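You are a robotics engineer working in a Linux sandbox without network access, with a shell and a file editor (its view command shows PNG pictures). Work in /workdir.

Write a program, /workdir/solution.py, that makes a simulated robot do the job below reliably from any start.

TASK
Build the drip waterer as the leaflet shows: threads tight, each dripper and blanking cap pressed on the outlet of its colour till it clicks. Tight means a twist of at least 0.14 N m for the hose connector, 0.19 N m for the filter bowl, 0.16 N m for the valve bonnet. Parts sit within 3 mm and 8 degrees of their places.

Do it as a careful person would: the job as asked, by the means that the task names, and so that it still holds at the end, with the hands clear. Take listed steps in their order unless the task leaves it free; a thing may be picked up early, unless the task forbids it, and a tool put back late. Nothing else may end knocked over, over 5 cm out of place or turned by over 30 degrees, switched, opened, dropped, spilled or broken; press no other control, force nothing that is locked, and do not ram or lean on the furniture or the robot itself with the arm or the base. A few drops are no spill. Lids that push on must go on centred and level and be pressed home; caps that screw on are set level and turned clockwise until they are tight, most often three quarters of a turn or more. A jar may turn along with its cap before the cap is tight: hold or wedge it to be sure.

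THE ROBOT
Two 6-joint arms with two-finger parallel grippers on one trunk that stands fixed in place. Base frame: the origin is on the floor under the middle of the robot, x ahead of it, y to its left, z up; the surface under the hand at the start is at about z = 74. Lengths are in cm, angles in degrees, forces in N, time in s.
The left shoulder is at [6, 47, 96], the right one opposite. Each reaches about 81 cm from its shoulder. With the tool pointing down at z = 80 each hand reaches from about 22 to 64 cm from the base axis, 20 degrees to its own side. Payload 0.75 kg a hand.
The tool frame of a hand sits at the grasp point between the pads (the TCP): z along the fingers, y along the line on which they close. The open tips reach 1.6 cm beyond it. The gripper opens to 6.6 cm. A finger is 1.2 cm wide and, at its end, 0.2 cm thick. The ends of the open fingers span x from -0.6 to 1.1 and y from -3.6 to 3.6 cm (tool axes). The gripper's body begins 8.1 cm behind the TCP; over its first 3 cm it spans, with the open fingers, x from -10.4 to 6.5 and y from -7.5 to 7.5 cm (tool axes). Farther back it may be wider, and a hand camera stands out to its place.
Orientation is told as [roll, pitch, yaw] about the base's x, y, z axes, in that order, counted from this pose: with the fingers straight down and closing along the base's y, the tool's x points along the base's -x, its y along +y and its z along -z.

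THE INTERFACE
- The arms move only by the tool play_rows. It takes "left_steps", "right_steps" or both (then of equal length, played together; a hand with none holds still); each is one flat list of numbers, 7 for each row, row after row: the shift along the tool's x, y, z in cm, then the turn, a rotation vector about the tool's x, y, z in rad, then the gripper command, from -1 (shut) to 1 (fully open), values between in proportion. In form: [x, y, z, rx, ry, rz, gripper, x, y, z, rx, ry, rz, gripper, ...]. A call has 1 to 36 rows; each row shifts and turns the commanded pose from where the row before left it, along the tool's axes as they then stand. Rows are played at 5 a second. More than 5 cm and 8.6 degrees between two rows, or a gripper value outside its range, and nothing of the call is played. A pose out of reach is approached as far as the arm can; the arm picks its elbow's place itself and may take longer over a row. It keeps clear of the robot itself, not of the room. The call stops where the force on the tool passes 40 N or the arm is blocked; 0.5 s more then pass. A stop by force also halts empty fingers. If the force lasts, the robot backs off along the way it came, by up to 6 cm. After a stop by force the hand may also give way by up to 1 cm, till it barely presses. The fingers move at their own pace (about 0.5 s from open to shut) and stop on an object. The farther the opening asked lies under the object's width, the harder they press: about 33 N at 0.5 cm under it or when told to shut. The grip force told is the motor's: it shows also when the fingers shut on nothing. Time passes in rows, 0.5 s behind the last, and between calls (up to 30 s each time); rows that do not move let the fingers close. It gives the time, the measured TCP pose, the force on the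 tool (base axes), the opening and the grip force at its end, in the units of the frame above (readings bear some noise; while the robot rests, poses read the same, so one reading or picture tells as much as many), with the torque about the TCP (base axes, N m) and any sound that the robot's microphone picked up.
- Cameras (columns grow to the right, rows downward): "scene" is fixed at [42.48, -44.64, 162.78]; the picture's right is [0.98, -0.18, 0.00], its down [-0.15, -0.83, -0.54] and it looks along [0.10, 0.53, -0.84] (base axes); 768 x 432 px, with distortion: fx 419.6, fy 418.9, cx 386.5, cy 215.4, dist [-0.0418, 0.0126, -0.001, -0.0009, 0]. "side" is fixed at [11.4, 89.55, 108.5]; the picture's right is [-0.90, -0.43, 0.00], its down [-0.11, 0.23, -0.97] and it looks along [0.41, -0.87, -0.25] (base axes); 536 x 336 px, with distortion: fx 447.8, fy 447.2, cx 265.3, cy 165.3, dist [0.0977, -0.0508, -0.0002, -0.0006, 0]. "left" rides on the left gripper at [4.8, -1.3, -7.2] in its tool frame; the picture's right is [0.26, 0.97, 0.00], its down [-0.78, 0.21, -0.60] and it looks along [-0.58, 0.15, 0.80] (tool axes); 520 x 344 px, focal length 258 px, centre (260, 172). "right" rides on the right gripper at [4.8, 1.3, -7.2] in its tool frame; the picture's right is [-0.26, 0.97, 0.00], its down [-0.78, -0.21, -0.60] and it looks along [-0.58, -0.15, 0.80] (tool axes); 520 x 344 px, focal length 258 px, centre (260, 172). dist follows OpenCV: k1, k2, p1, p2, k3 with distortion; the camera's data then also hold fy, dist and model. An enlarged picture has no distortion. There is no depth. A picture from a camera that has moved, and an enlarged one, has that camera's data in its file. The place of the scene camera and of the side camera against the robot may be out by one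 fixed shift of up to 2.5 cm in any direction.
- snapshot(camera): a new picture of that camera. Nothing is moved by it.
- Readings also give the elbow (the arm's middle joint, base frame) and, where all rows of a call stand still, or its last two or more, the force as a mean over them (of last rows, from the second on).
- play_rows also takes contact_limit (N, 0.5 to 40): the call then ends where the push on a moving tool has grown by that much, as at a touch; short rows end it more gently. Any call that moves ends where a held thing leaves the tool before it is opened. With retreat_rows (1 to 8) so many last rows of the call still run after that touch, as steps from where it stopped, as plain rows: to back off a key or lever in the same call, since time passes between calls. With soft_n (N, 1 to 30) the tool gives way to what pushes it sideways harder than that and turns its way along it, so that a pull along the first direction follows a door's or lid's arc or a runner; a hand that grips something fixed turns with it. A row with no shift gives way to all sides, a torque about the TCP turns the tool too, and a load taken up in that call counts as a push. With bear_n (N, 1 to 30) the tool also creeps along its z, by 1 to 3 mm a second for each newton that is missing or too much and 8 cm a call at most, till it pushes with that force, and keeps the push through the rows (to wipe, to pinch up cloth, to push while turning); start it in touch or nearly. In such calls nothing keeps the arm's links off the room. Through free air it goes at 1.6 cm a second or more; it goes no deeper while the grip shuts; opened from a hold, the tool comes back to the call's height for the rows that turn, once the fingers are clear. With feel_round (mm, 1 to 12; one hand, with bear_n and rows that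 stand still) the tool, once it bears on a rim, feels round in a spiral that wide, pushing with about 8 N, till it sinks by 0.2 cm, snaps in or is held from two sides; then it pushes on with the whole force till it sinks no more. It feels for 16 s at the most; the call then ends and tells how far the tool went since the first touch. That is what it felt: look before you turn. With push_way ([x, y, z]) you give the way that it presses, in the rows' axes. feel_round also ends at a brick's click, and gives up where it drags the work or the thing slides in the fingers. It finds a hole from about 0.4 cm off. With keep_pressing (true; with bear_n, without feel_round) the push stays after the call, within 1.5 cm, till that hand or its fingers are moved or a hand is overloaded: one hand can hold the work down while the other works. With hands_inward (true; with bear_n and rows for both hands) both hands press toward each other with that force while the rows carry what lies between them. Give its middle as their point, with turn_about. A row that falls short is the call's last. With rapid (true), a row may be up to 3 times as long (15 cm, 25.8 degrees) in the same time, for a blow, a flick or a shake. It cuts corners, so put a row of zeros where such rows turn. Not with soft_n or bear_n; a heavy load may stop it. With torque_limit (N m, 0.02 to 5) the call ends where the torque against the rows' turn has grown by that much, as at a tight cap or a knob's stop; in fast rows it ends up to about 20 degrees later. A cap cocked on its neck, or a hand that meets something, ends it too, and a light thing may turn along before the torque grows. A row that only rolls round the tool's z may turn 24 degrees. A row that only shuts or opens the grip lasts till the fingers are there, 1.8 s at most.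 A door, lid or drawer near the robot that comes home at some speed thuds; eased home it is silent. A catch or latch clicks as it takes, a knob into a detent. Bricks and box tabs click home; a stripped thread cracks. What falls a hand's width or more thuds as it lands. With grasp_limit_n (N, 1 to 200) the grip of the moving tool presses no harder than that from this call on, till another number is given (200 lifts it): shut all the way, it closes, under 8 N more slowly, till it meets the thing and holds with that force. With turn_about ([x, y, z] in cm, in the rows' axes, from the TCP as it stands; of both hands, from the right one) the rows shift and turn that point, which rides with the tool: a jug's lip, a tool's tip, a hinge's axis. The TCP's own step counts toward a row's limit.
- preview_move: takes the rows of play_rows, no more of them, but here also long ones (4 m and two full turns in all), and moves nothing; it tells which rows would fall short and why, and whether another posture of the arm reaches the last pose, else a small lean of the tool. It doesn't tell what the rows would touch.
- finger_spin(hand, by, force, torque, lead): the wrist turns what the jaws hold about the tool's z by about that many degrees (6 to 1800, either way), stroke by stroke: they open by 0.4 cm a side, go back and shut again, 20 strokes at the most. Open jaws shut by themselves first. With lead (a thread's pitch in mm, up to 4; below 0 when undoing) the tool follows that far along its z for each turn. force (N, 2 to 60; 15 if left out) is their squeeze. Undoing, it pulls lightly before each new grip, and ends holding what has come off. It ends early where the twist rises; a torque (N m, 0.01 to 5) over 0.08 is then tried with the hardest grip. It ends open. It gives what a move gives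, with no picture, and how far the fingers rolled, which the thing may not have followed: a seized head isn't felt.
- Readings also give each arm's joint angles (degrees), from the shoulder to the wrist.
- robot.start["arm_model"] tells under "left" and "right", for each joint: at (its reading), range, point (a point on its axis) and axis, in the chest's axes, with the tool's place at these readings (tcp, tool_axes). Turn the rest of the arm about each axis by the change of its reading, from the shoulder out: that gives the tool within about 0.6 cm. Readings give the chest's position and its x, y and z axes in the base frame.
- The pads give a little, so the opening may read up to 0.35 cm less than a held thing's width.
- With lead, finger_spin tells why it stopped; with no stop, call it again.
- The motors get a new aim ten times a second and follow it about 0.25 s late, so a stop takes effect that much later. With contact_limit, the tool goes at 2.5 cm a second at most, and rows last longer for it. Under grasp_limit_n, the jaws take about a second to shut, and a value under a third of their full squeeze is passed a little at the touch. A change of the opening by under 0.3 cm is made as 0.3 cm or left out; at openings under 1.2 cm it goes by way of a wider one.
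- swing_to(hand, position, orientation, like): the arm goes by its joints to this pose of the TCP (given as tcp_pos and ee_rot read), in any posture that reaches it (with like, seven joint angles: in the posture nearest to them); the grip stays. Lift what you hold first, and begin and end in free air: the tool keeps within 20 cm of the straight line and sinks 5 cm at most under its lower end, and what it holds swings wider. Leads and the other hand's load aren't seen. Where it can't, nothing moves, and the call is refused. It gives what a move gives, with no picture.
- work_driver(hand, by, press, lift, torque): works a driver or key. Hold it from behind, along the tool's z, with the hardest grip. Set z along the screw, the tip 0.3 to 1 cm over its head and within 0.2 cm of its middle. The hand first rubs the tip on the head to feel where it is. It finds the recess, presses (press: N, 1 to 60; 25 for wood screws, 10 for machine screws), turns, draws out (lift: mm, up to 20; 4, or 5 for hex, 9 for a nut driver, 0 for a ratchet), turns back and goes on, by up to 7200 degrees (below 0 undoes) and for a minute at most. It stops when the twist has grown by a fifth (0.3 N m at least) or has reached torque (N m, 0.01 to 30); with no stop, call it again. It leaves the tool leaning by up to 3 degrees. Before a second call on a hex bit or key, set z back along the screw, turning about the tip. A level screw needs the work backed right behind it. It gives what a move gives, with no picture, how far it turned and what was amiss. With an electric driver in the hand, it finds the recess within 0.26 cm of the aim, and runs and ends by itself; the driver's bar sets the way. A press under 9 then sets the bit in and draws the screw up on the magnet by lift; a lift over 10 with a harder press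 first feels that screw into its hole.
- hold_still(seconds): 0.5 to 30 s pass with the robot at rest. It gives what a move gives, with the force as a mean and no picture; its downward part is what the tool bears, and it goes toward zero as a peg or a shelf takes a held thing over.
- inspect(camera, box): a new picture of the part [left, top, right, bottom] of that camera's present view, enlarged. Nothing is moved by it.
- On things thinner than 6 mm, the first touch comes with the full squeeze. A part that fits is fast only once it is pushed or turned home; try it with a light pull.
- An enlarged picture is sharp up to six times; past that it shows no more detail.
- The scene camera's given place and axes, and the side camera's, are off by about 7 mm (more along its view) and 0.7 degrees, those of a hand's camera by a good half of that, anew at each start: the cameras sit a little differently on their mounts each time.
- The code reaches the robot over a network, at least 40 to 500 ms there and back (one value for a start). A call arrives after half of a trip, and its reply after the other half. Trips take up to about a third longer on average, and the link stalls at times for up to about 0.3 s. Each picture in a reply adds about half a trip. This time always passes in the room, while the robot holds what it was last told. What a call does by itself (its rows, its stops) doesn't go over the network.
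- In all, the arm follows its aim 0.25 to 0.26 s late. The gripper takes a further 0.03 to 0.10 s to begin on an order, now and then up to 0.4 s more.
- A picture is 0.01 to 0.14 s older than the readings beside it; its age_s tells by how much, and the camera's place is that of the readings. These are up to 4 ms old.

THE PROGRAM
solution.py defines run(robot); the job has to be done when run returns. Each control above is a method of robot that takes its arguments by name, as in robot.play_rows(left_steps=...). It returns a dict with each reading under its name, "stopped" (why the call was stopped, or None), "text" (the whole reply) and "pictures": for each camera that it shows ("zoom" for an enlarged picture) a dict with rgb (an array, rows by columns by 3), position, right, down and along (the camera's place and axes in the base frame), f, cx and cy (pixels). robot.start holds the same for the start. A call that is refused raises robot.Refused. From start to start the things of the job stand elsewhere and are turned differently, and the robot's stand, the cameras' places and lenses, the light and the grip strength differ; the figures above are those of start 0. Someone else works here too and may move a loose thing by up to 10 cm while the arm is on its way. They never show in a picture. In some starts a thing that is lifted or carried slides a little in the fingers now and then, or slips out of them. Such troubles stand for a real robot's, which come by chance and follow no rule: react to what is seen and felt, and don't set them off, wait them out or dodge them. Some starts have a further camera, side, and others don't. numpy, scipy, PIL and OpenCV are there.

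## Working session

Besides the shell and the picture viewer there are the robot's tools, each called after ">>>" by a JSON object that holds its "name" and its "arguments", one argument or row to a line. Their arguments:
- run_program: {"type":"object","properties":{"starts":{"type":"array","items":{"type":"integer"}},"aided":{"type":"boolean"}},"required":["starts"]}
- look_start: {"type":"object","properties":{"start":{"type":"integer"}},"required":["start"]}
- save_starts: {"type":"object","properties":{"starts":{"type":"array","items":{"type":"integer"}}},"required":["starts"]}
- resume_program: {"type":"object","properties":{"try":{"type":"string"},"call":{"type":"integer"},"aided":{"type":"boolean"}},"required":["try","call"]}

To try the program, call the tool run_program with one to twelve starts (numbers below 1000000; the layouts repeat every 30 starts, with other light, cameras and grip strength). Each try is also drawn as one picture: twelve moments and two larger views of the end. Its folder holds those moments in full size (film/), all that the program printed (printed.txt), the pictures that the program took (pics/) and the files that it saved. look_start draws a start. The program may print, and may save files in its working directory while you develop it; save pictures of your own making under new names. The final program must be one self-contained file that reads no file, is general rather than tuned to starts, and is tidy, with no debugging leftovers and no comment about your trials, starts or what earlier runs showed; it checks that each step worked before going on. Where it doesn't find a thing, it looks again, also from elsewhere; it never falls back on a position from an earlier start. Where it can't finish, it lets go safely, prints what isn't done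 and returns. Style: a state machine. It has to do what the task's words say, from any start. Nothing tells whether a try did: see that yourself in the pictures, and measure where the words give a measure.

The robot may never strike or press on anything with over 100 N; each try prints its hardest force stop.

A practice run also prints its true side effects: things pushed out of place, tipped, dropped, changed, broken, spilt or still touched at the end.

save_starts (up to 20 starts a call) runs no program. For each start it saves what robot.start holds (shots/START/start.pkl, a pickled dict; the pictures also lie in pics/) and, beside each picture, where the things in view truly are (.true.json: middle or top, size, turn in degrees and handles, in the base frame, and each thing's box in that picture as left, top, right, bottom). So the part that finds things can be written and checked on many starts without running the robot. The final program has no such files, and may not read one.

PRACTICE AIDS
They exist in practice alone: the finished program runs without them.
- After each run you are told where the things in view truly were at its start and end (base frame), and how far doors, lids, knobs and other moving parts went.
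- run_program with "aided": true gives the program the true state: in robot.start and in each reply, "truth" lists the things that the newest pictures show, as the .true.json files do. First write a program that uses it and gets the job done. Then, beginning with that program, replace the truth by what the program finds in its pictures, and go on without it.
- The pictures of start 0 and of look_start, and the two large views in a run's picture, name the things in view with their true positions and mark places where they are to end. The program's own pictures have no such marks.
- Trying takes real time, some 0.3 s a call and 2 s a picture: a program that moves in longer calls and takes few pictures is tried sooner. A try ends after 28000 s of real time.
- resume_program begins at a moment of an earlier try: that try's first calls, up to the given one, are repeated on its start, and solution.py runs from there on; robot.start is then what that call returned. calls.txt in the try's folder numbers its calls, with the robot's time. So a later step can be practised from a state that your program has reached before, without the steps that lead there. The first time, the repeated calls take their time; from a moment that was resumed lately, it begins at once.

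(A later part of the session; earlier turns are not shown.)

```bash
cd /workdir && cat src/e_arm.py src/f_calibration.py
```

```text
# ---------------------------------------------------------------- the arms

UPPER_ARM, FOREARM, HAND = np.array([5.955, 0.0, 30.0]), 30.0, 19.98
JOINT_LOW = np.array([-165, -95, 30, -100, 12, -168]) * DEG
JOINT_HIGH = np.array([165, 69.3, 165, 100, 120, 168]) * DEG
AIM_LOW = np.array([-174.5, -103.5, 14, -180, -104.5, -174.5]) * DEG
AIM_HIGH = np.array([174.5, 69.9, 177.5, 180, 125.5, 174.5]) * DEG
FULL_OPENING, FULL_SQUEEZE = 6.6, 200
TRAVEL_Z, COMB_PITCH = TABLE + 19, 0.11
STIFFNESS = np.array([250, 500, 330, 120, 160, 60]) / DEG
BACK_OFF = np.array([0.6, -2.8, -1.5, 0.8, 1.8, 1.0]) * DEG
# Corners of a finger in the tool's frame; y counts outward from its pad.
FINGER = np.array([(0.4, 0, 1.6), (-0.4, 0, 1.6), (0.4, 0.25, 1.6), (1.6, 0, -2.5), (1.6, 2.6, -2.5),
                   (-1, 0, -4), (-1, 4, -4), (1.5, 0, -5.5), (1.5, 4, -5.5), (-3, 0, -7.5), (-3, 4, -7.5)])


def chain(shoulder, q):
    """The tool's pose, and a point and the axis of each joint."""
    r1 = rot_z(q[0])
    r2 = r1 @ rot_y(q[1])
    r3 = r2 @ rot_y(q[2])
    r4 = r3 @ rot_z(q[3])
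    r5 = r4 @ rot_y(q[4])
    elbow = shoulder + r2 @ UPPER_ARM
    wrist = elbow + FOREARM * r3[:, 2]
    return (frame(r5 @ rot_z(q[5]), wrist + HAND * r5[:, 2]),
            np.array([shoulder, shoulder, elbow, wrist, wrist, wrist]),
            np.array([r1[:, 2], r1[:, 1], r1[:, 1], r3[:, 2], r4[:, 1], r5[:, 2]]))


def forward(shoulder, q):
    return chain(shoulder, q)[0]


def rows_between(shoulder, path):
    """The tool's shift and turn from each set of joint angles to the next."""
    poses = [forward(shoulder, q) for q in path]
    return np.array([pose_step(inverse(a) @ b) for a, b in zip(poses, poses[1:])])


def backward(shoulder, pose):
    """The elbow-up joint angles for a tool pose; the arm is stretched where it falls short."""
    wrist = pose[:3, 3] - HAND * pose[:3, 2] - shoulder
    upper, crook = norm(UPPER_ARM), np.arctan2(UPPER_ARM[0], UPPER_ARM[2])
    bend = np.arccos(np.clip((wrist @ wrist - upper ** 2 - FOREARM ** 2) / (2 * upper * FOREARM), -1, 1))
    lean = np.arctan2(norm(wrist[:2]), wrist[2]) - np.arctan2(FOREARM * np.sin(bend), upper + FOREARM * np.cos(bend))
    m = (rot_z(heading(wrist)) @ rot_y(lean + bend)).T @ pose[:3, :3]
    return np.array([heading(wrist), lean - crook, bend + crook, np.arctan2(m[1, 2], m[0, 2]),
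                     np.arccos(np.clip(m[2, 2], -1, 1)), np.arctan2(m[2, 1], -m[2, 0])])


def tool_pose(position, yaw, tilt=0.0, spin=0.0):
    """Fingers down, leaning by tilt so that they point toward yaw, then spun about their axis."""
    return frame(rot_z(yaw) @ rot_y(-tilt) @ rot_z(spin) @ TOOL_DOWN, position)


def usual_lag(q, way):
    """How far friction and weight keep the joints behind their aims after a move that way."""
    load = 5.4 * np.sin(q[1] + 0.2) + 4.1 * np.sin(q[1] + q[2])
    rising = np.array([0.17, 1.3 - 0.18 * load, 0.5, 0.1, 0.25, 0.25])
    falling = np.array([-0.17, -0.2 - 0.26 * load, -0.5, -0.1, -0.35, -0.25])
    return np.where(way > 0, rising, falling) * DEG


def deflection(shoulder, q, force):
    """How far the joints' aims have to lead for the tool to exert the force."""
    pose, points, axes = chain(shoulder, q)
    return np.cross(axes, pose[:3, 3] - points) @ force / STIFFNESS


class Dropped(Exception):
    """The held thing has left the fingers."""


class Obstructed(Exception):
    """A move was stopped by force, or fell short."""


class Arm:
    """One arm.  Its poses are true ones: the readings corrected by the joint offsets found for it."""

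    def __init__(self, robot, side):
        start = robot.start
        self.robot, self.side = robot, side
        self.sign = 1 if side == "left" else -1
        self.shoulder = np.array(start["chest position"]) + start["arm_model"][side]["point"][1]
        self.base, self.offsets, self.mount = self.shoulder, np.zeros(6), np.eye(4)
        self.opening, self.squeeze, self.snapped = FULL_OPENING, FULL_SQUEEZE, False
        self.update(start)
        self.camera_place = inverse(self.reading) @ Picture(start["pictures"][side]).pose
        self.resume(0.75 * DEG)

    def update(self, reply):
        angles = Rotation.from_euler("xyz", reply[self.side + "_ee_rot"], degrees=True)
        self.reading = frame(angles.as_matrix() @ TOOL_DOWN, reply[self.side + "_tcp_pos"])
        self.joints = backward(self.shoulder, self.reading)
        self.width = reply[self.side + "_grip_width"]
        self.force = np.array(reply[self.side + "_force"])
        self.twist = reply[self.side + "_ft_torque"][2]
        self.reply = reply

    @property
    def pose(self):
        return forward(self.base, self.joints + self.offsets)

    @property
    def camera(self):
        """The hand camera's pose in the tool's frame."""
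        return self.camera_place @ self.mount

    def joints_for(self, pose):
        return backward(self.base, pose) - self.offsets

    def reaches(self, pose):
        q = self.joints_for(pose)
        return bool(np.all((q > JOINT_LOW) & (q < JOINT_HIGH)))

    def bearing(self, position):
        return heading(np.asarray(position)[:2] - self.shoulder[:2])

    def raised(self, pose, level):
        """The pose lifted to the level, and drawn in as far as the arm needs to reach it there."""
        pose = shifted(pose, max(level - pose[2, 3], 0) * UP)
        inward = unit((self.shoulder - pose[:3, 3]) * (1, 1, 0))
        for _ in range(80):
            if self.joints_for(pose)[2] > JOINT_LOW[2]:
                break
            pose = shifted(pose, 0.25 * inward)
        return pose

    def column(self, pose):
        """Joint angles from the pose up to the height of travel."""
        levels = np.linspace(pose[2, 3], max(TRAVEL_Z, pose[2, 3]), int(max(TRAVEL_Z - pose[2, 3], 0) / 1.7) + 2)
        return [self.joints_for(self.raised(pose, level)) for level in levels]

    def play(self, aims, **options):
        """Plays one row for each set of joint aims; tells whether it got through without meeting a given limit."""
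        grip, aims = 2 * self.opening / FULL_OPENING - 1, np.clip(aims, AIM_LOW, AIM_HIGH)
        for first in range(0, len(aims), 36):
            path = [self.aim] + list(aims[first:first + 36])
            rows = np.ravel([[*step, grip] for step in rows_between(self.shoulder, path)]).tolist()
            self.update(self.robot.play_rows(**{self.side + "_steps": rows}, grasp_limit_n=self.squeeze, **options))
            self.listen(self.reply)
            stop = self.reply["stopped"] or ("out of reach" if "out of reach" in self.reply["text"] else None)
            if stop:
                self.resume()
                if "torque grew" in stop:
                    return False
                raise (Dropped if "left the tool" in stop else Obstructed)(stop)
            self.aim, self.lag = path[-1], path[-1] - self.joints
        return True

    def listen(self, reply):
        self.snapped |= "snap" in reply["text"] or "click" in reply["text"]

    def resume(self, sag=0.0):
        """Takes up the aim again after the robot has ended or steered a move by itself."""
        self.aim = self.joints - (0, sag, 0, 0, 0, 0)
        self.lag, self.way = self.aim - self.joints, np.zeros(6)

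    def follow(self, path):
        """Moves through the joint angles of the path, with the aims leading by the joints' friction."""
        lag, last, way, aims = self.aim - self.joints, self.joints, self.way.copy(), []
        ahead = list(path[1:]) + [path[-1]]
        for q, following in zip(path, ahead):
            change = following - last
            turned = (np.abs(change) > 0.25 * DEG) & (np.sign(change) != way)
            way = np.where(turned, np.sign(change), way)
            lag = np.where(turned, usual_lag(q, way), lag + usual_lag(q, way) - usual_lag(last, way))
            aims.append(q + lag)
            last = q
        self.way = way
        self.play(self.divided(aims))

    def divided(self, aims):
        """The aims, with more put between those that lie too far apart for one row."""
        rows, last = [], self.aim
        for aim in aims:
            for count in itertools.count(1):
                between = [last + (aim - last) * k / count for k in range(count + 1)]
                steps = rows_between(self.shoulder, between)
                if np.all(np.linalg.norm(steps.reshape(-1, 2, 3), axis=2) < (4.6, 8.2 * DEG)):
                    break
            rows += between[1:]
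            last = aim
        return rows

    def swing(self, goal):
        """Moves joint by joint to the pose, easing in and out, and no lower than both ends."""
        change, floor = self.joints_for(goal) - self.joints, min(goal[2, 3], self.pose[2, 3])
        rows = max(norm(goal[:3, 3] - self.pose[:3, 3]) / 3.0, np.abs(change / (1, 1, 1, 1, 1, 1.3)).max() / (5.5 * DEG))
        shares = np.linspace(0, 1, int(rows) + 3)[1:]
        path = [self.joints + share * change for share in 0.5 * shares + 0.25 * (1 - np.cos(np.pi * shares))]
        poses = [forward(self.base, q + self.offsets) for q in path]
        self.way = np.zeros(6)
        self.follow([q if pose[2, 3] > floor - 1 else self.joints_for(self.raised(pose, floor - 1))
                     for q, pose in zip(path, poses)])
        doubt = self.joints + usual_lag(self.joints, change) - self.aim
        self.aim = self.aim + np.where(np.abs(change) > 4 * DEG, doubt - np.clip(doubt, -0.3 * DEG, 0.3 * DEG), 0)

    def rise(self):
        if self.pose[2, 3] < TRAVEL_Z - 2:
            self.follow(self.column(self.pose)[1:])

    def travel(self, goal):
        """Moves to the pose over everything that stands on the table."""
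        self.rise()
        self.swing(self.raised(goal, TRAVEL_Z))
        if goal[2, 3] < TRAVEL_Z:
            self.follow(self.column(goal)[-2::-1])

    def park(self):
        self.travel(tool_pose((25, 37 * self.sign, 108), 0))

    def slide(self, *goals):
        """Moves along straight lines through the poses."""
        start, poses = self.pose, []
        for goal in goals:
            shift, twist = goal[:3, 3] - start[:3, 3], turn_vector(goal[:3, :3] @ start[:3, :3].T)
            count = int(max(norm(shift) / 1.5, norm(twist) / (5 * DEG))) + 1
            poses += [frame(turn(twist * k / count) @ start[:3, :3], start[:3, 3] + shift * k / count)
                      for k in range(1, count + 1)]
            start = goal
        self.follow([self.joints_for(pose) for pose in poses])

    def lift(self, height):
        goal, self.way = self.raised(self.pose, self.pose[2, 3] + height), np.zeros(6)
        self.slide(goal)
        for _ in range(3):
            if self.pose[2, 3] < goal[2, 3] - 0.3:
                self.push((goal - self.pose)[:3, 3], 0.5)

    def unload(self):
        """Stops pushing on whatever the tool touches."""
        self.ease(self.joints + (usual_lag(self.joints, 1) + usual_lag(self.joints, -1)) / 2)

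    def miss(self, goal, point):
        """The shift and turn (base axes) that a point of the tool still lacks."""
        pose = self.pose
        return np.concatenate([apply(goal, point) - apply(pose, point), turn_vector(goal[:3, :3] @ pose[:3, :3].T)])

    def push(self, shift, step=0.3, roll=0.0, roll_step=20 * DEG, **options):
        """Shifts the aim along a straight line, as it stands: friction and contact forces stay as they are."""
        pose, count = self.pose, int(max(norm(shift) / step, abs(roll) / roll_step)) + 1
        lag = self.aim - self.joints
        aims = [self.joints_for(shifted(pose, np.multiply(shift, k / count))) + lag for k in range(1, count + 1)]
        return self.play([aim + (0, 0, 0, 0, 0, roll * (k + 1) / count) for k, aim in enumerate(aims)], **options)

    def sink_to(self, level):
        """Lowers the tool till it stands at the level."""
        self.push((level - self.pose[2, 3] + 0.1) * UP, 0.45)
        for _ in range(3):
            if self.pose[2, 3] > level + 0.08:
                self.push(max(level - self.pose[2, 3], -0.25) * UP)

    def feel_down(self, level):
        """Lowers the tool in small steps to the level, or till it rests lightly on something."""
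        aimed = self.pose[2, 3]
        while level + 0.05 < self.pose[2, 3] < aimed + 0.3:
            aimed -= 0.17
            self.push(-0.17 * UP)

    def press_home(self, point):
        """Presses down ever harder till there is a click, and keeps the point from straying."""
        start = apply(self.pose, point)
        for _ in range(16):
            if not self.snapped:
                astray = (apply(self.pose, point) - start) * (1, 1, 0)
                self.bear(-unit(astray) * min(30 * norm(astray), 4) - (4.5 if self.force[2] < 29 else 0) * UP)
        if not self.snapped:
            self.bear(-14 * UP)

    def bear(self, force):
        """Adds to the force that the tool exerts on what it touches."""
        self.ease(self.aim + deflection(self.shoulder, self.joints, np.asarray(force, float)))

    def ease(self, aim):
        self.play(self.divided([self.aim + (aim - self.aim) * share for share in (0.35, 0.7, 1, 1, 1)]))

    def drag(self, shift):
        """Pulls what the fingers hold across the table."""
        start, way = self.pose[:3, 3], unit(shift)
        self.unload()
        self.bear(12 * way + 14 * UP)
        for _ in range(int(norm(shift)) + 6):
            gone = self.pose[:3, 3] - start
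            if gone @ way > norm(shift) - 0.3:
                break
            astray = gone - (gone @ way) * way
            self.push(min(1.8, norm(shift) - gone @ way) * way - np.clip(0.6 * astray, -0.7, 0.7), 0.5)
        self.unload()

    def settle(self, goal, point=(0, 0, 0), across=0.05, height=0.2, tries=8):
        """Brings a point of the tool to where the goal puts it, coming from above each time.

        The joints stick and slip, so each try backs off and comes in from the same side."""
        limits = np.array([across, across, height, 0.6 * DEG, 0.6 * DEG, 2 * DEG])
        target, self.way = self.joints_for(goal), -np.sign(BACK_OFF)
        lag = usual_lag(target, self.way)
        for attempt in range(tries):
            self.play(self.divided([target + lag + share * BACK_OFF for share in (1, 1, 0.7, 0.45, 0.25, 0.1, 0, 0, 0)]))
            miss = self.miss(goal, point) / limits
            if max(norm(miss[:2]), abs(miss[2]), norm(miss[3:5]) / 1.5) < 1 + 0.15 * attempt:
                break
            lag = lag + np.clip(target - self.joints, -DEG, DEG) * (1.0, 0.7, 0.5)[min(attempt, 2)]

    def comb(self, point, level, width):
        """Rests a point lightly on what is under it, and combs outward till it sinks below the level.

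        The wrist does the sweeping, as it has the least friction."""
        pose, pivots, axes = chain(self.base, self.joints + self.offsets)
        place, used = apply(pose, point), np.eye(6)[[1, 3, 4]]
        rates, out = used @ np.cross(axes, place - pivots), unit((place - self.shoulder) * (1, 1, 0))
        outward, sideways = np.linalg.solve(rates.T, np.transpose([out, np.cross(UP, out)])).T @ used
        start = self.aim + used[0] * (level - 0.25 - place[2]) / rates[0, 2]
        self.ease(start)
        for sweep in range(int(np.ceil(2 * width / COMB_PITCH))):
            if apply(self.pose, point)[2] > level:
                self.play([start + outward * COMB_PITCH * (sweep + t) + sideways * (width + 0.08) * np.sin(2 * np.pi * t)
                           for t in np.arange(1, 11) / 10])

    def set_fingers(self, opening, squeeze=None):
        self.opening = float(np.clip(opening, 0, FULL_OPENING))
        self.squeeze = squeeze or self.squeeze
        self.play([self.aim] * 2)

    def photograph(self, box=None):
        """A picture of the hand's camera, or of a part of its view, with the fingers masked."""
        self.play([self.aim])
        if box is None:
            reply, name = self.robot.snapshot(camera=self.side), self.side
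        else:
            reply, name = self.robot.inspect(camera=self.side, box=[int(edge) for edge in box]), "zoom"
        picture = Picture(reply["pictures"][name])
        self.listen(reply)
        self.reading = picture.pose @ inverse(self.camera_place)
        self.joints = backward(self.shoulder, self.reading)
        picture.pose = self.pose @ self.camera
        for side in (-1, 1):
            corners = (FINGER + (0, self.width / 2, 0)) * (1, side, 1)
            picture.hide(apply(inverse(self.camera), corners), 0.02)
        return picture

# ---------------------------------------------------------------- calibration

OFFSET_SPREAD = np.array([1.0, 0.5, 0.6, 2.5, 2.2, 2.2]) * DEG
MOUNT_SPREAD = np.array([0.35, 0.35, 0.35, 0.35 * DEG, 0.35 * DEG, 0.35 * DEG])
BASE_SPREAD = np.array([0.5, 0.5, 0.5])
ARM_SCATTER = np.array([0.02, 0.02, 0.02, 0.0006, 0.0006, 0.0006])


class Calibration:
    """Joint offsets, camera mounts and the manifold's place, fitted to all views of the manifold.

    The unknowns are fifteen for each arm, then x, y and yaw for each place the manifold has had."""

    def __init__(self, arms):
        self.arms, self.views = list(arms), []
        self.spread = np.tile(np.concatenate([OFFSET_SPREAD, MOUNT_SPREAD, BASE_SPREAD]), len(arms))
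        self.prior = np.zeros(len(self.spread))
        self.values, self.covariance = self.prior.copy(), np.diag(self.spread ** 2)

    @property
    def manifold(self):
        return on_table(*self.values[-3:])

    def relocate(self, pose, shift, yaw):
        """Begins a new place of the manifold, known to the given shift and yaw."""
        place, spread = [pose[0, 3], pose[1, 3], heading(pose[:, 0])], np.array([shift, shift, yaw])
        self.prior, self.values = np.append(self.prior, place), np.append(self.values, place)
        self.spread = np.append(self.spread, spread)
        self.covariance = np.pad(self.covariance, (0, 3))
        self.covariance[-3:, -3:] = np.diag(spread ** 2)

    def predicted(self, values, arm, joints, end):
        own = values[15 * self.arms.index(arm):][:15]
        camera = forward(arm.shoulder + own[12:], joints + own[:6]) @ arm.camera_place @ step_pose(own[6:12])
        return inverse(camera) @ on_table(*values[end - 3:end])

    def linearised(self, arm, joints, end):
        """The manifold's expected pose in the camera's frame and how it moves with the unknowns."""
        pose = self.predicted(self.values, arm, joints, end)
        rows, first = np.zeros((6, len(self.values))), 15 * self.arms.index(arm)
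        for k in [*range(first, first + 15), *range(end - 3, end)]:
            values = self.values.copy()
            values[k] += 1e-5
            rows[:, k] = pose_step(self.predicted(values, arm, joints, end) @ inverse(pose)) / 1e-5
        return pose, rows

    def expect(self, arm):
        pose, rows = self.linearised(arm, arm.joints, len(self.values))
        return pose, rows @ self.covariance @ rows.T + np.diag((2 * ARM_SCATTER) ** 2)

    def add(self, arm, pose, information):
        """Adds a measured pose of the manifold in the arm's camera and fits the unknowns anew."""
        weight = np.linalg.inv(np.linalg.inv(information + 1e-6 * np.eye(6)) + np.diag(ARM_SCATTER ** 2))
        self.views.append((arm, arm.joints.copy(), len(self.values), pose, weight))
        for robust in (0, 1):
            total, pull = np.diag(self.spread ** -2.0), (self.prior - self.values) / self.spread ** 2
            for owner, joints, end, seen, weight in self.views:
                expected, rows = self.linearised(owner, joints, end)
                miss = pose_step(seen @ inverse(expected))
                weight = weight / (1 + robust * (miss @ weight @ miss) / 30)
                total += rows.T @ weight @ rows
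                pull += rows.T @ weight @ miss
            self.covariance = np.linalg.inv(total)
            self.values = self.values + self.covariance @ pull
        for k, owner in enumerate(self.arms):
            own = self.values[15 * k:][:15]
            owner.offsets, owner.mount, owner.base = own[:6], step_pose(own[6:12]), owner.shoulder + own[12:]
```

```bash
cd /workdir && cat dev/build.sh dev/harness.py dev/trace.py dev/tip_over.py dev/load.py; dev/build.sh; wc -l solution.py
```

```text
#!/bin/bash
# build.sh [extra files...]: src + extras -> solution.py
cd /workdir; cat src/*.py "$@" > solution.py; python3 -m py_compile solution.py && wc -l solution.py

# ================================================================ DEV HARNESS
import pickle, time, traceback
np.set_printoptions(precision=2, suppress=True, linewidth=220)
LOG = []
def note(tag, **kw): LOG.append(dict(kind='note', tag=tag, n=SPY.count, **kw))
def extra(r): return [l for l in r['text'].split('\n') if not l.startswith(('left_','right_','chest','time','left joints','right joints'))]
class Spy:
    def __init__(s, robot):
        s.r = robot; s.start = robot.start; s.Refused = robot.Refused; s.count = 0; s.truth = robot.start.get('truth'); s.tag=''; s.time=0
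    def __getattr__(s, name):
        f = getattr(s.r, name)
        def call(**kw):
            r = f(**kw); s.count += 1; s.time=r.get('time_s',s.time)
            if r.get('truth'): s.truth = r['truth']
            pics = {k: {**p, 'rgb': cv2.imencode('.png', np.ascontiguousarray(p['rgb']))[1]} for k, p in (r.get('pictures') or {}).items()}
            LOG.append(dict(kind=name, n=s.count, tag=s.tag, kw={k: v for k, v in kw.items()}, r={k: v for k, v in r.items() if k != 'pictures'}, pics=pics))
            return r
        return call
def manT(truth):
    m = [t for t in truth if t['name'] == 'drip manifold'][0]
    return on_table(m['centre'][0], m['centre'][1], m['yaw'] * DEG)
def thing(name, truth=None):
    return [t for t in (truth or SPY.truth) if t['name'] == name]
def zoom_on(cam, X, half, tag):
    c = cams()[cam]; d = np.array(X, float) - c['position']; z = d @ c['along']
    u = c['cx'] + c['f'] * (d @ c['right']) / z; v = c['cy'] + c['f'] * (d @ c['down']) / z; h = half * c['f'] / z
    H, W = c['rgb'].shape[:2]; u = np.clip(u, h * 1.6, W - h * 1.6); v = np.clip(v, h, H - h)
    SPY.tag = tag; r = SPY.inspect(camera=cam, box=[int(u - 1.6 * h), int(v - h), int(u + 1.6 * h), int(v + h)]); SPY.tag = ''
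    return r
def run(robot):
    global SPY
    SPY = Spy(robot)
    try: main(SPY)
    except Exception: traceback.print_exc()
    finally: pickle.dump(LOG, open('log.pkl', 'wb'))
import base64, zlib, io
class _P(pickle.Pickler):
    def persistent_id(s, o):
        if o is SPY: return 'spy'
        if isinstance(o, Kind): return 'kind:' + o.name
        if isinstance(o, type) and globals().get(o.__name__) is o and o.__module__ == Spy.__module__: return o.__name__
class _U(pickle.Unpickler):
    def persistent_load(s, i): return SPY if i == 'spy' else [k for k in LEFT_KINDS + RIGHT_KINDS if k.name == i[5:]][0] if i.startswith('kind:') else globals()[i]
def checkpoint(tag, obj):
    b = io.BytesIO(); _P(b).dump(obj); LOG.append(dict(kind='check', tag=tag, n=SPY.count, blob=base64.b64encode(zlib.compress(b.getvalue())).decode(), truth=SPY.truth, cams=cams()))
def cams(): return globals().get('CAMS') or {k: {**p, 'rgb': np.zeros(p['rgb'].shape[:2] + (0,))} for k, p in SPY.start['pictures'].items()}
def restore():
    SPY.count = RESUME['n']; SPY.truth = pickle.loads(RESUME['truth']); globals()['CAMS'] = pickle.loads(RESUME['cams'])
    return _U(io.BytesIO(zlib.decompress(base64.b64decode(RESUME['blob'])))).load()
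# ---- tracing
def _where(job, name):
    ts = [t for t in (SPY.truth or []) if t['name'] == name]
    return ts
def P(*a):
    with open('trace.txt', 'a') as f: print('%4d %3d' % (SPY.time, SPY.count), *a, file=f)
    if str(a[0]) in ('!!', 'LYING'): print('%d' % SPY.count, ' '.join(map(str, a))[:110], flush=True)
def _wrap_state(name):
    f = getattr(Job, name)
    def g(self):
        SPY.tag = name + ' ' + (self.part.kind.name if self.part else ''); SPY.job = self
        if name in CHECK: checkpoint(SPY.tag, (self, name))
        try: nxt = f(self)
        except (Dropped, Obstructed, GiveUp, SPY.Refused) as e: P('!!', SPY.tag, type(e).__name__, str(e)[:110]); raise
        info = ''
        if name == 'choose' and nxt.__name__ == 'approach': info = '%s -> %s tilt %d az %d at %s' % (self.part.kind.name, 'seat' if self.step else self.spot[:2], angle_between(self.grip[:3, 2], -UP) / DEG + .5, wrap(heading(self.place[:, 0]) - self.arm_for(self.part.kind).bearing(self.place[:3, 3])) / DEG, self.place[:2, 3])
        if name == 'take' and self.held is not None: info = 'w %.2f held-plan %s' % (self.arm.width, (self.grip @ self.arm.camera @ self.held)[:3, 3])
        if name in ('align', 'insert') and self.held is not None and self.step: H = self.grip @ self.arm.camera @ self.held; info = 'foot %s inhand %s %s F %s' % (self.foot() - np.append(self.step.seat[:2], self.step.rest), H[:3, 3], (H[:2, 2] / DEG).round(1), self.arm.force.round())
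        if name == 'calibrate': SAY.append([s.kind.name[:3] for s in sorted(self.steps[6:], key=lambda s: (-s.seat[1], s.seat[0]))])
        if name in ('relocate', 'calibrate'): info = 'M %s %.1f lack %.1f' % (self.room.manifold[:2, 3], heading(self.room.manifold[:, 0]) / DEG, reach_lacking(self.room.manifold, self.arms, [s.seat for s in self.steps]))
        P(name, '>', nxt.__name__ if nxt else None, info, *SAY); SAY.clear()
        if STOP(self, name): return None
        return nxt
    g.__name__ = name; setattr(Job, name, g)
SAY = []; CHECK = ('choose', 'align', 'insert', 'press', 'screw', 'check', 'after_drop', 'after_bump'); STOP = lambda job, name: False
for _n in 'calibrate survey choose pull relocate approach take set_down carry align look_wider insert press screw check recheck after_drop after_bump finish'.split() + globals().get('MORE_STATES', []):
    if hasattr(Job, _n): _wrap_state(_n)
_photo = Arm.photograph
def _photograph(self, box=None):
    p = _photo(self, box); note('pose', side=self.side, pose=self.pose, cam=self.camera, w=self.width, M=SPY.job.room.manifold, mounted=[(k.name, s) for k, s in SPY.job.room.mounted]); return p
Arm.photograph = _photograph
_fit = fit_part
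def fit_part(picture, kind, guess, modes):
    T, s = _fit(picture, kind, guess, modes)
    if not globals().get('_QUIET'): note('fit', kind_=kind.name, guess=guess, modes=modes, T=T, s=s, cam=picture.pose); SAY.append('s%.2f' % s)
    return T, s
_fm = fit_manifold
def fit_manifold(*a, **k):
    r = _fm(*a, **k); SAY.append('m%d/%d' % r[2:]); return r
_settle = Arm.settle
def _st(self, goal, point=(0, 0, 0), **k):
    n = SPY.count; _settle(self, goal, point, **k); SAY.append('set%d:%.2f' % (SPY.count - n, norm(self.miss(goal, point)[:2])))
Arm.settle = _st
_bear = Arm.bear
def _b(self, f):
    try: _bear(self, f)
    finally: SAY.append('F%d/%d%s' % (self.force[2], norm(self.force[:2]), '*' * self.snapped))
Arm.bear = _b
_comb = Arm.comb
def _c(self, point, level, width):
    n = SPY.count; f0 = SPY.job.foot() - SPY.job.step.seat; _comb(self, point, level, width); f1 = SPY.job.foot() - SPY.job.step.seat
    R = rot_z(heading(SPY.job.room.manifold[:, 0]) - self.bearing(self.pose[:3, 3])); SAY.append('comb%d %s>%s' % (SPY.count - n - 1, R @ f0, R @ f1))
Arm.comb = _c
_push = Arm.push
def _p(self, *a, **k):
    r = _push(self, *a, **k)
    if k.get('roll', 0) > 0: SAY.append('%s%.2f' % ('|' if 'torque_limit' in k else '', self.twist) + ('' if r else '!'))
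    return r
Arm.push = _p
_ss = Job.see_seated
def _s2(self, *a):
    r = _ss(self, *a); SAY.append('seen %s' % r); return r
Job.see_seated = _s2
_upd = Room.update
def _u(self, view):
    n = len(SAY); r = _upd(self, view); del SAY[n:]
    SAY.extend('%s%s@%d,%d:%.2f' % ('+' if p in self.loose else '-', p.kind.name.replace('dripper', '').split()[-1], *p.middle[:2], p.score) for p in r); SAY.append('/'); return r
Room.update = _u
_parts = TableView.parts
def _pp(self):
    globals()['_QUIET'] = True
    try: return _parts(self)
    finally: globals()['_QUIET'] = False
TableView.parts = _pp
def main(robot):
    if 'RESUME' in globals():
        job, name = restore(); job.arm.update({**job.arm.reply}); state = getattr(job, name); job.calibrate, first = (lambda: (job.__dict__.pop('calibrate'), state)[1]), 0
        SPY.job = job; job.run()
    else: job = SPY.job = Job(robot); job.run()
    print('left:', len(job.steps), {k: v for k, v in job.counts.items() if isinstance(k, str)})
# dev: lay parts down (and turn some over), photograph them
def _lay(job, part, ways):
    global LAYING, RAISING
    arm = job.arm_for(part.kind); kind = part.kind
    below = np.append(apply(part.pose, kind.waist * UP)[:2], TABLE); part2 = Loose(kind, kind.resting(part.pose @ frame(rot_y(1.57))), 1)
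    for before, tilt, after in np.array(ways) * DEG:
        grip, rest = turning_grip(kind, before, tilt), kind.posture(before)
        yaws = [heading(part.pose[:, 2]) + (before < 0) * np.pi] if part.lying else None
        cost, place = stance(arm, job.room, below, rest @ grip, 2 * kind.radius + 1.4, 5.0, part, yaws)
        if place is None: continue
        for spot in free_spots(arm, job.room, part2):
            if landing(arm, job.room, part, spot, after, grip) is not None:
                job.step, (job.part, job.grip, job.place, job.spot, job.pitches) = None, Move(part, grip, place @ rest, spot, [after]); return True
    return False
_landing = landing
def landing(arm, room, part, spot, pitch, grip):
    if not globals().get('FREE'): return _landing(arm, room, part, spot, pitch, grip)
    place = stance(arm, room, spot, part.kind.posture(pitch) @ grip, 2 * part.kind.radius + .9, without=part)[1]
    return None if place is None else place @ part.kind.posture(pitch)
def _photos(job, part):
    SPY.tag = 'fallen ' + part.kind.name
    for d, tilt, yaw in ((23, 0, 0), (34, 0, 30), (23, 20, -50), (18, 0, 60)): job.view(part.middle, d, tilt, yaw)
    P('TRUTH', part.kind.name, part.middle, [(t['centre'], t['tilt']) for t in thing(part.kind.name)])
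def _do(job, part, ways, look=True):
    if not _lay(job, part, ways): P('no plan', part.kind.name); return False
    s = job.approach; up = Room.update
    Room.update = lambda self, view: []
    try:
        for _ in range(3):
            s = s()
            if s.__name__ == 'choose': break
    finally: Room.update = up
    if part not in job.room.loose: return False
    _photos(job, part); return True
def main(robot):
    job = SPY.job = Job(robot); job.calibrate(); job.survey(); globals()['FREE'] = True
    for name in TIP_NAMES:
        part = [p for p in job.room.loose if p.kind.name == name and p.upright][0]
        try:
            if _do(job, part, [(0, -36, -84), (0, 48, 84)]) and name in FLIP_NAMES and (name != 'blanking cap' or sum(p.kind is CAP and p.upright for p in job.room.loose)):
                _do(job, part, [(90, 48, 174), (-90, -36, -174)])
        except (Dropped, Obstructed, GiveUp) as e: job.held = None; job.arm.set_fingers(6.6); job.arm.rise()
    job.part = None; checkpoint('fallen', (job, 'choose'))
TIP_NAMES = ['valve piston', 'valve spring', 'hose connector', 'filter screen', 'valve bonnet', 'filter bowl', 'blanking cap', 'blanking cap', 'red dripper', 'yellow dripper']
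FLIP_NAMES = ['blanking cap']
import glob,pickle,sys,time
import numpy as np
np.set_printoptions(precision=2,suppress=True,linewidth=220)
for _f in sorted(glob.glob('/workdir/src/*.py')): exec(compile(open(_f).read(),_f,'exec'))
sys.path.insert(0,'/workdir/dev')
from mont import mont
def manT(truth):
    m=[t for t in truth if t['name']=='drip manifold'][0]
    return on_table(m['centre'][0],m['centre'][1],m['yaw']*DEG)
def dots(im,px,col,k=1,r=1):
    for p in np.reshape(px,(-1,2)):
        if np.all(np.abs(p)<5000): cv2.circle(im,tuple(np.int32(np.round(((p+.5)*k-.5)*8))),int(r*8),col,-1,cv2.LINE_AA,3)
def bgr(p,k=1,g=1):
    im=cv2.resize(p.rgb[:,:,::-1],None,fx=k,fy=k,interpolation=cv2.INTER_CUBIC)
    return np.ascontiguousarray((255*(im/255.)**g).astype(np.uint8))
def plot(series,w=500,h=330,title=''):
    im=np.full((h,w,3),255,np.uint8);A=np.vstack([np.c_[x,y] for x,y in series]);lo,hi=A.min(0),A.max(0);lo,hi=lo-.05*(hi-lo)-1e-9,hi+.05*(hi-lo)+1e-9
    P=lambda a:np.c_[(a[:,0]-lo[0])/(hi[0]-lo[0])*w,(hi[1]-a[:,1])/(hi[1]-lo[1])*h]
    o=P(np.zeros((1,2)))[0].clip(-9,5000).astype(int);cv2.line(im,(o[0],0),(o[0],h),(200,200,200));cv2.line(im,(0,o[1]),(w,o[1]),(200,200,200))
    cols=[(255,0,0),(0,160,0),(0,0,255),(200,0,200),(0,160,200),(200,160,0),(0,0,0),(120,120,120)]
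    for k,(x,y) in enumerate(series): dots(im,P(np.c_[x,y]),cols[k%8],r=2)
    cv2.putText(im,f'{title} x[{lo[0]:.2f},{hi[0]:.2f}] y[{lo[1]:.2f},{hi[1]:.2f}]',(3,14),0,.45,(0,0,0));cv2.rectangle(im,(0,0),(w-1,h-1),(0,0,0));return im
def getlog(run):
    return pickle.load(open(glob.glob(f'/workdir/runs/{run}*/log.pkl')[0] if '_' not in run else f'/workdir/runs/{run}/log.pkl','rb'))
def pdata(e):
    p=list(e['pics'].values())[0];return {**p,'rgb':cv2.imdecode(p['rgb'],1)}
def readT(r,side): return frame(Rotation.from_euler('xyz',r[side+'_ee_rot'],degrees=True).as_matrix()@TOOL_DOWN,r[side+'_tcp_pos'])
SH={'left':np.array([6,47,96.]),'right':np.array([6,-47,96.])}
def save(ims,cols=3,w=500,labels=None,name='a'): cv2.imwrite(f'/workdir/tmp/{name}.png',mont(ims,cols,w,labels))
import base64,zlib,io
class _U(pickle.Unpickler):
    def persistent_load(s,i): return None if i=='spy' else KIND[i[5:]] if i.startswith('kind:') else globals()[i]
def unblob(e): return _U(io.BytesIO(zlib.decompress(base64.b64decode(e['blob'])))).load()
import json
def layout(n):
    T={}
    for f in glob.glob(f'/workdir/shots/{n%30}/pics/*.true.json'):
        d=json.load(open(f))
        for t in (d if isinstance(d,list) else d.get('things',d.get('truth'))): T[(t['name'],round(t['centre'][0]),round(t['centre'][1]))]=t
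    return list(T.values())
KIND={k.name:k for k in LEFT_KINDS+RIGHT_KINDS}
def shots(run):
    """(entry, Picture with true-ish pose, pose note) for each tagged hand picture"""
    log=getlog(run);out=[]
    for e,n in zip(log,log[1:]+[{}]):
        if e.get('pics') and n.get('kind')=='note' and n['tag']=='look': n=log[log.index(n)+1] if False else [x for x in log if x['kind']=='note' and x['tag']=='pose' and x['n']==e['n']][:1];n=n[0] if isinstance(n,list) and n else (n or {})
        if e.get('pics') and n.get('kind')=='note' and n['tag']=='pose': out.append((e,n))
    return out
def picture_of(e,n):
    p=Picture(pdata(e));p.pose=n['pose']@n['cam']
    for side in(-1,1): p.hide(apply(inverse(n['cam']),(FINGER+(0,n['w']/2,0))*(1,side,1)),0.02)
    return p
def overlay(p,kind,pose,size=390,marks=True,half=None):
    c=apply(pose,[0,0,kind.height/2]);u=p.project(c);h=(half or np.hypot(kind.radius,kind.height/2)*1.15)*p.f/c[2];k=size/(2*h)
    A=np.array([[k,0,size/2-k*u[0]],[0,k,size/2-k*u[1]]]);im=cv2.warpAffine(p.rgb[:,:,::-1],A,(size,size),flags=cv2.INTER_CUBIC)
    pts,_=visible_edges(p,kind,pose);dots(im,p.project(apply(pose,pts))@A[:,:2].T+A[:,2],(255,0,255),r=1)
    return im
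2096 solution.py
2096 solution.py
```

>>> {"name": "run_program", "arguments": {
  "starts": [100,101]
}}

```text
start 100: the program ran to its end; ended at 1683 s after 1023 calls; force stops 0; side effects: none; picture: runs/028_start100/film.png
truly, at the start (base frame, cm): drip manifold middle [57.0, 9.7, 77.5], turned -102.0 degrees; filter screen middle [51.1, 41.0, 76.6], turned -79.0 degrees; valve piston middle [55.4, 35.1, 75.7], turned -60.0 degrees; valve spring middle [49.9, 30.8, 75.0], turned -95.0 degrees; filter bowl middle [42.5, 54.3, 77.1], turned -124.0 degrees; valve bonnet middle [56.1, 54.7, 76.5], turned -55.0 degrees; hose connector middle [44.3, 32.7, 76.1], turned -57.0 degrees; blue dripper middle [62.6, -12.8, 75.5], turned -100.0 degrees; yellow dripper middle [45.6, -11.9, 75.5], turned -64.0 degrees; green dripper middle [44.4, -24.3, 75.5], turned -85.0 degrees; red dripper middle [50.4, -22.0, 75.5], turned -77.0 degrees; blanking cap middle [55.3, -16.2, 74.9], turned -72.0 degrees; blanking cap middle [54.8, -35.7, 74.9], turned -56.0 degrees
truly, at the end (base frame, cm): drip manifold middle [45.5, 9.5, 77.5], turned -92.0 degrees; filter screen middle [45.8, 17.5, 82.4], turned -111.0 degrees; valve piston middle [45.6, 10.7, 81.5], turned -87.0 degrees; valve spring middle [45.5, 10.7, 83.2], turned -112.0 degrees; filter bowl middle [45.8, 17.5, 82.9], turned -179.0 degrees; valve bonnet middle [45.5, 10.7, 82.4], turned -111.0 degrees; hose connector middle [46.0, 24.3, 82.0], turned -112.0 degrees; blue dripper middle [47.9, 4.4, 81.4], turned -69.0 degrees; yellow dripper middle [47.6, -4.8, 81.4], turned -77.0 degrees; green dripper middle [42.6, 0.0, 81.4], turned -65.0 degrees; red dripper middle [42.4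, -4.6, 81.4], turned -54.0 degrees; blanking cap middle [47.8, -0.2, 80.7], turned -53.0 degrees; blanking cap middle [42.7, 4.6, 80.7], turned -17.0 degrees

start 101: the program ran to its end; ended at 1710 s after 941 calls; force stops 0; side effects: none; picture: runs/028_start101/film.png
truly, at the start (base frame, cm): drip manifold middle [58.0, 6.8, 77.5], turned -65.0 degrees; filter screen middle [63.2, 32.9, 76.6], turned -110.0 degrees; valve piston middle [56.2, 29.9, 75.7], turned -120.0 degrees; valve spring middle [51.3, 44.9, 75.0], turned -96.0 degrees; filter bowl middle [47.0, 51.4, 77.1], turned -69.0 degrees; valve bonnet middle [56.5, 53.6, 76.5], turned -81.0 degrees; hose connector middle [39.5, 33.1, 76.1], turned -94.0 degrees; blue dripper middle [66.1, -25.1, 75.5], turned -84.0 degrees; yellow dripper middle [47.1, -16.2, 75.5], turned -81.0 degrees; green dripper middle [61.0, -19.2, 75.5], turned -88.0 degrees; red dripper middle [59.0, -26.0, 75.5], turned -88.0 degrees; blanking cap middle [51.9, -16.3, 74.9], turned -52.0 degrees; blanking cap middle [54.1, -27.5, 74.9], turned -85.0 degrees
truly, at the end (base frame, cm): drip manifold middle [45.1, 6.2, 77.5], turned -58.0 degrees; filter screen middle [40.8, 12.9, 82.4], turned -142.0 degrees; valve spring middle [44.5, 7.2, 83.2], turned -138.0 degrees; filter bowl middle [40.8, 12.9, 82.9], turned -134.0 degrees; valve bonnet middle [44.4, 7.2, 82.4], turned -143.0 degrees; hose connector middle [37.2, 18.7, 82.0], turned -126.0 degrees; blue dripper middle [49.9, 3.3, 81.4], turned -43.0 degrees; yellow dripper middle [54.9, -4.4, 81.4], turned -77.0 degrees; green dripper middle [48.0, -3.3, 81.4], turned -36.0 degrees; red dripper middle [50.5, -7.2, 81.4], turned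 -47.0 degrees; blanking cap middle [45.6, 0.6, 80.7], turned -41.0 degrees; blanking cap middle [52.4, -0.5, 80.7], turned -66.0 degrees
```

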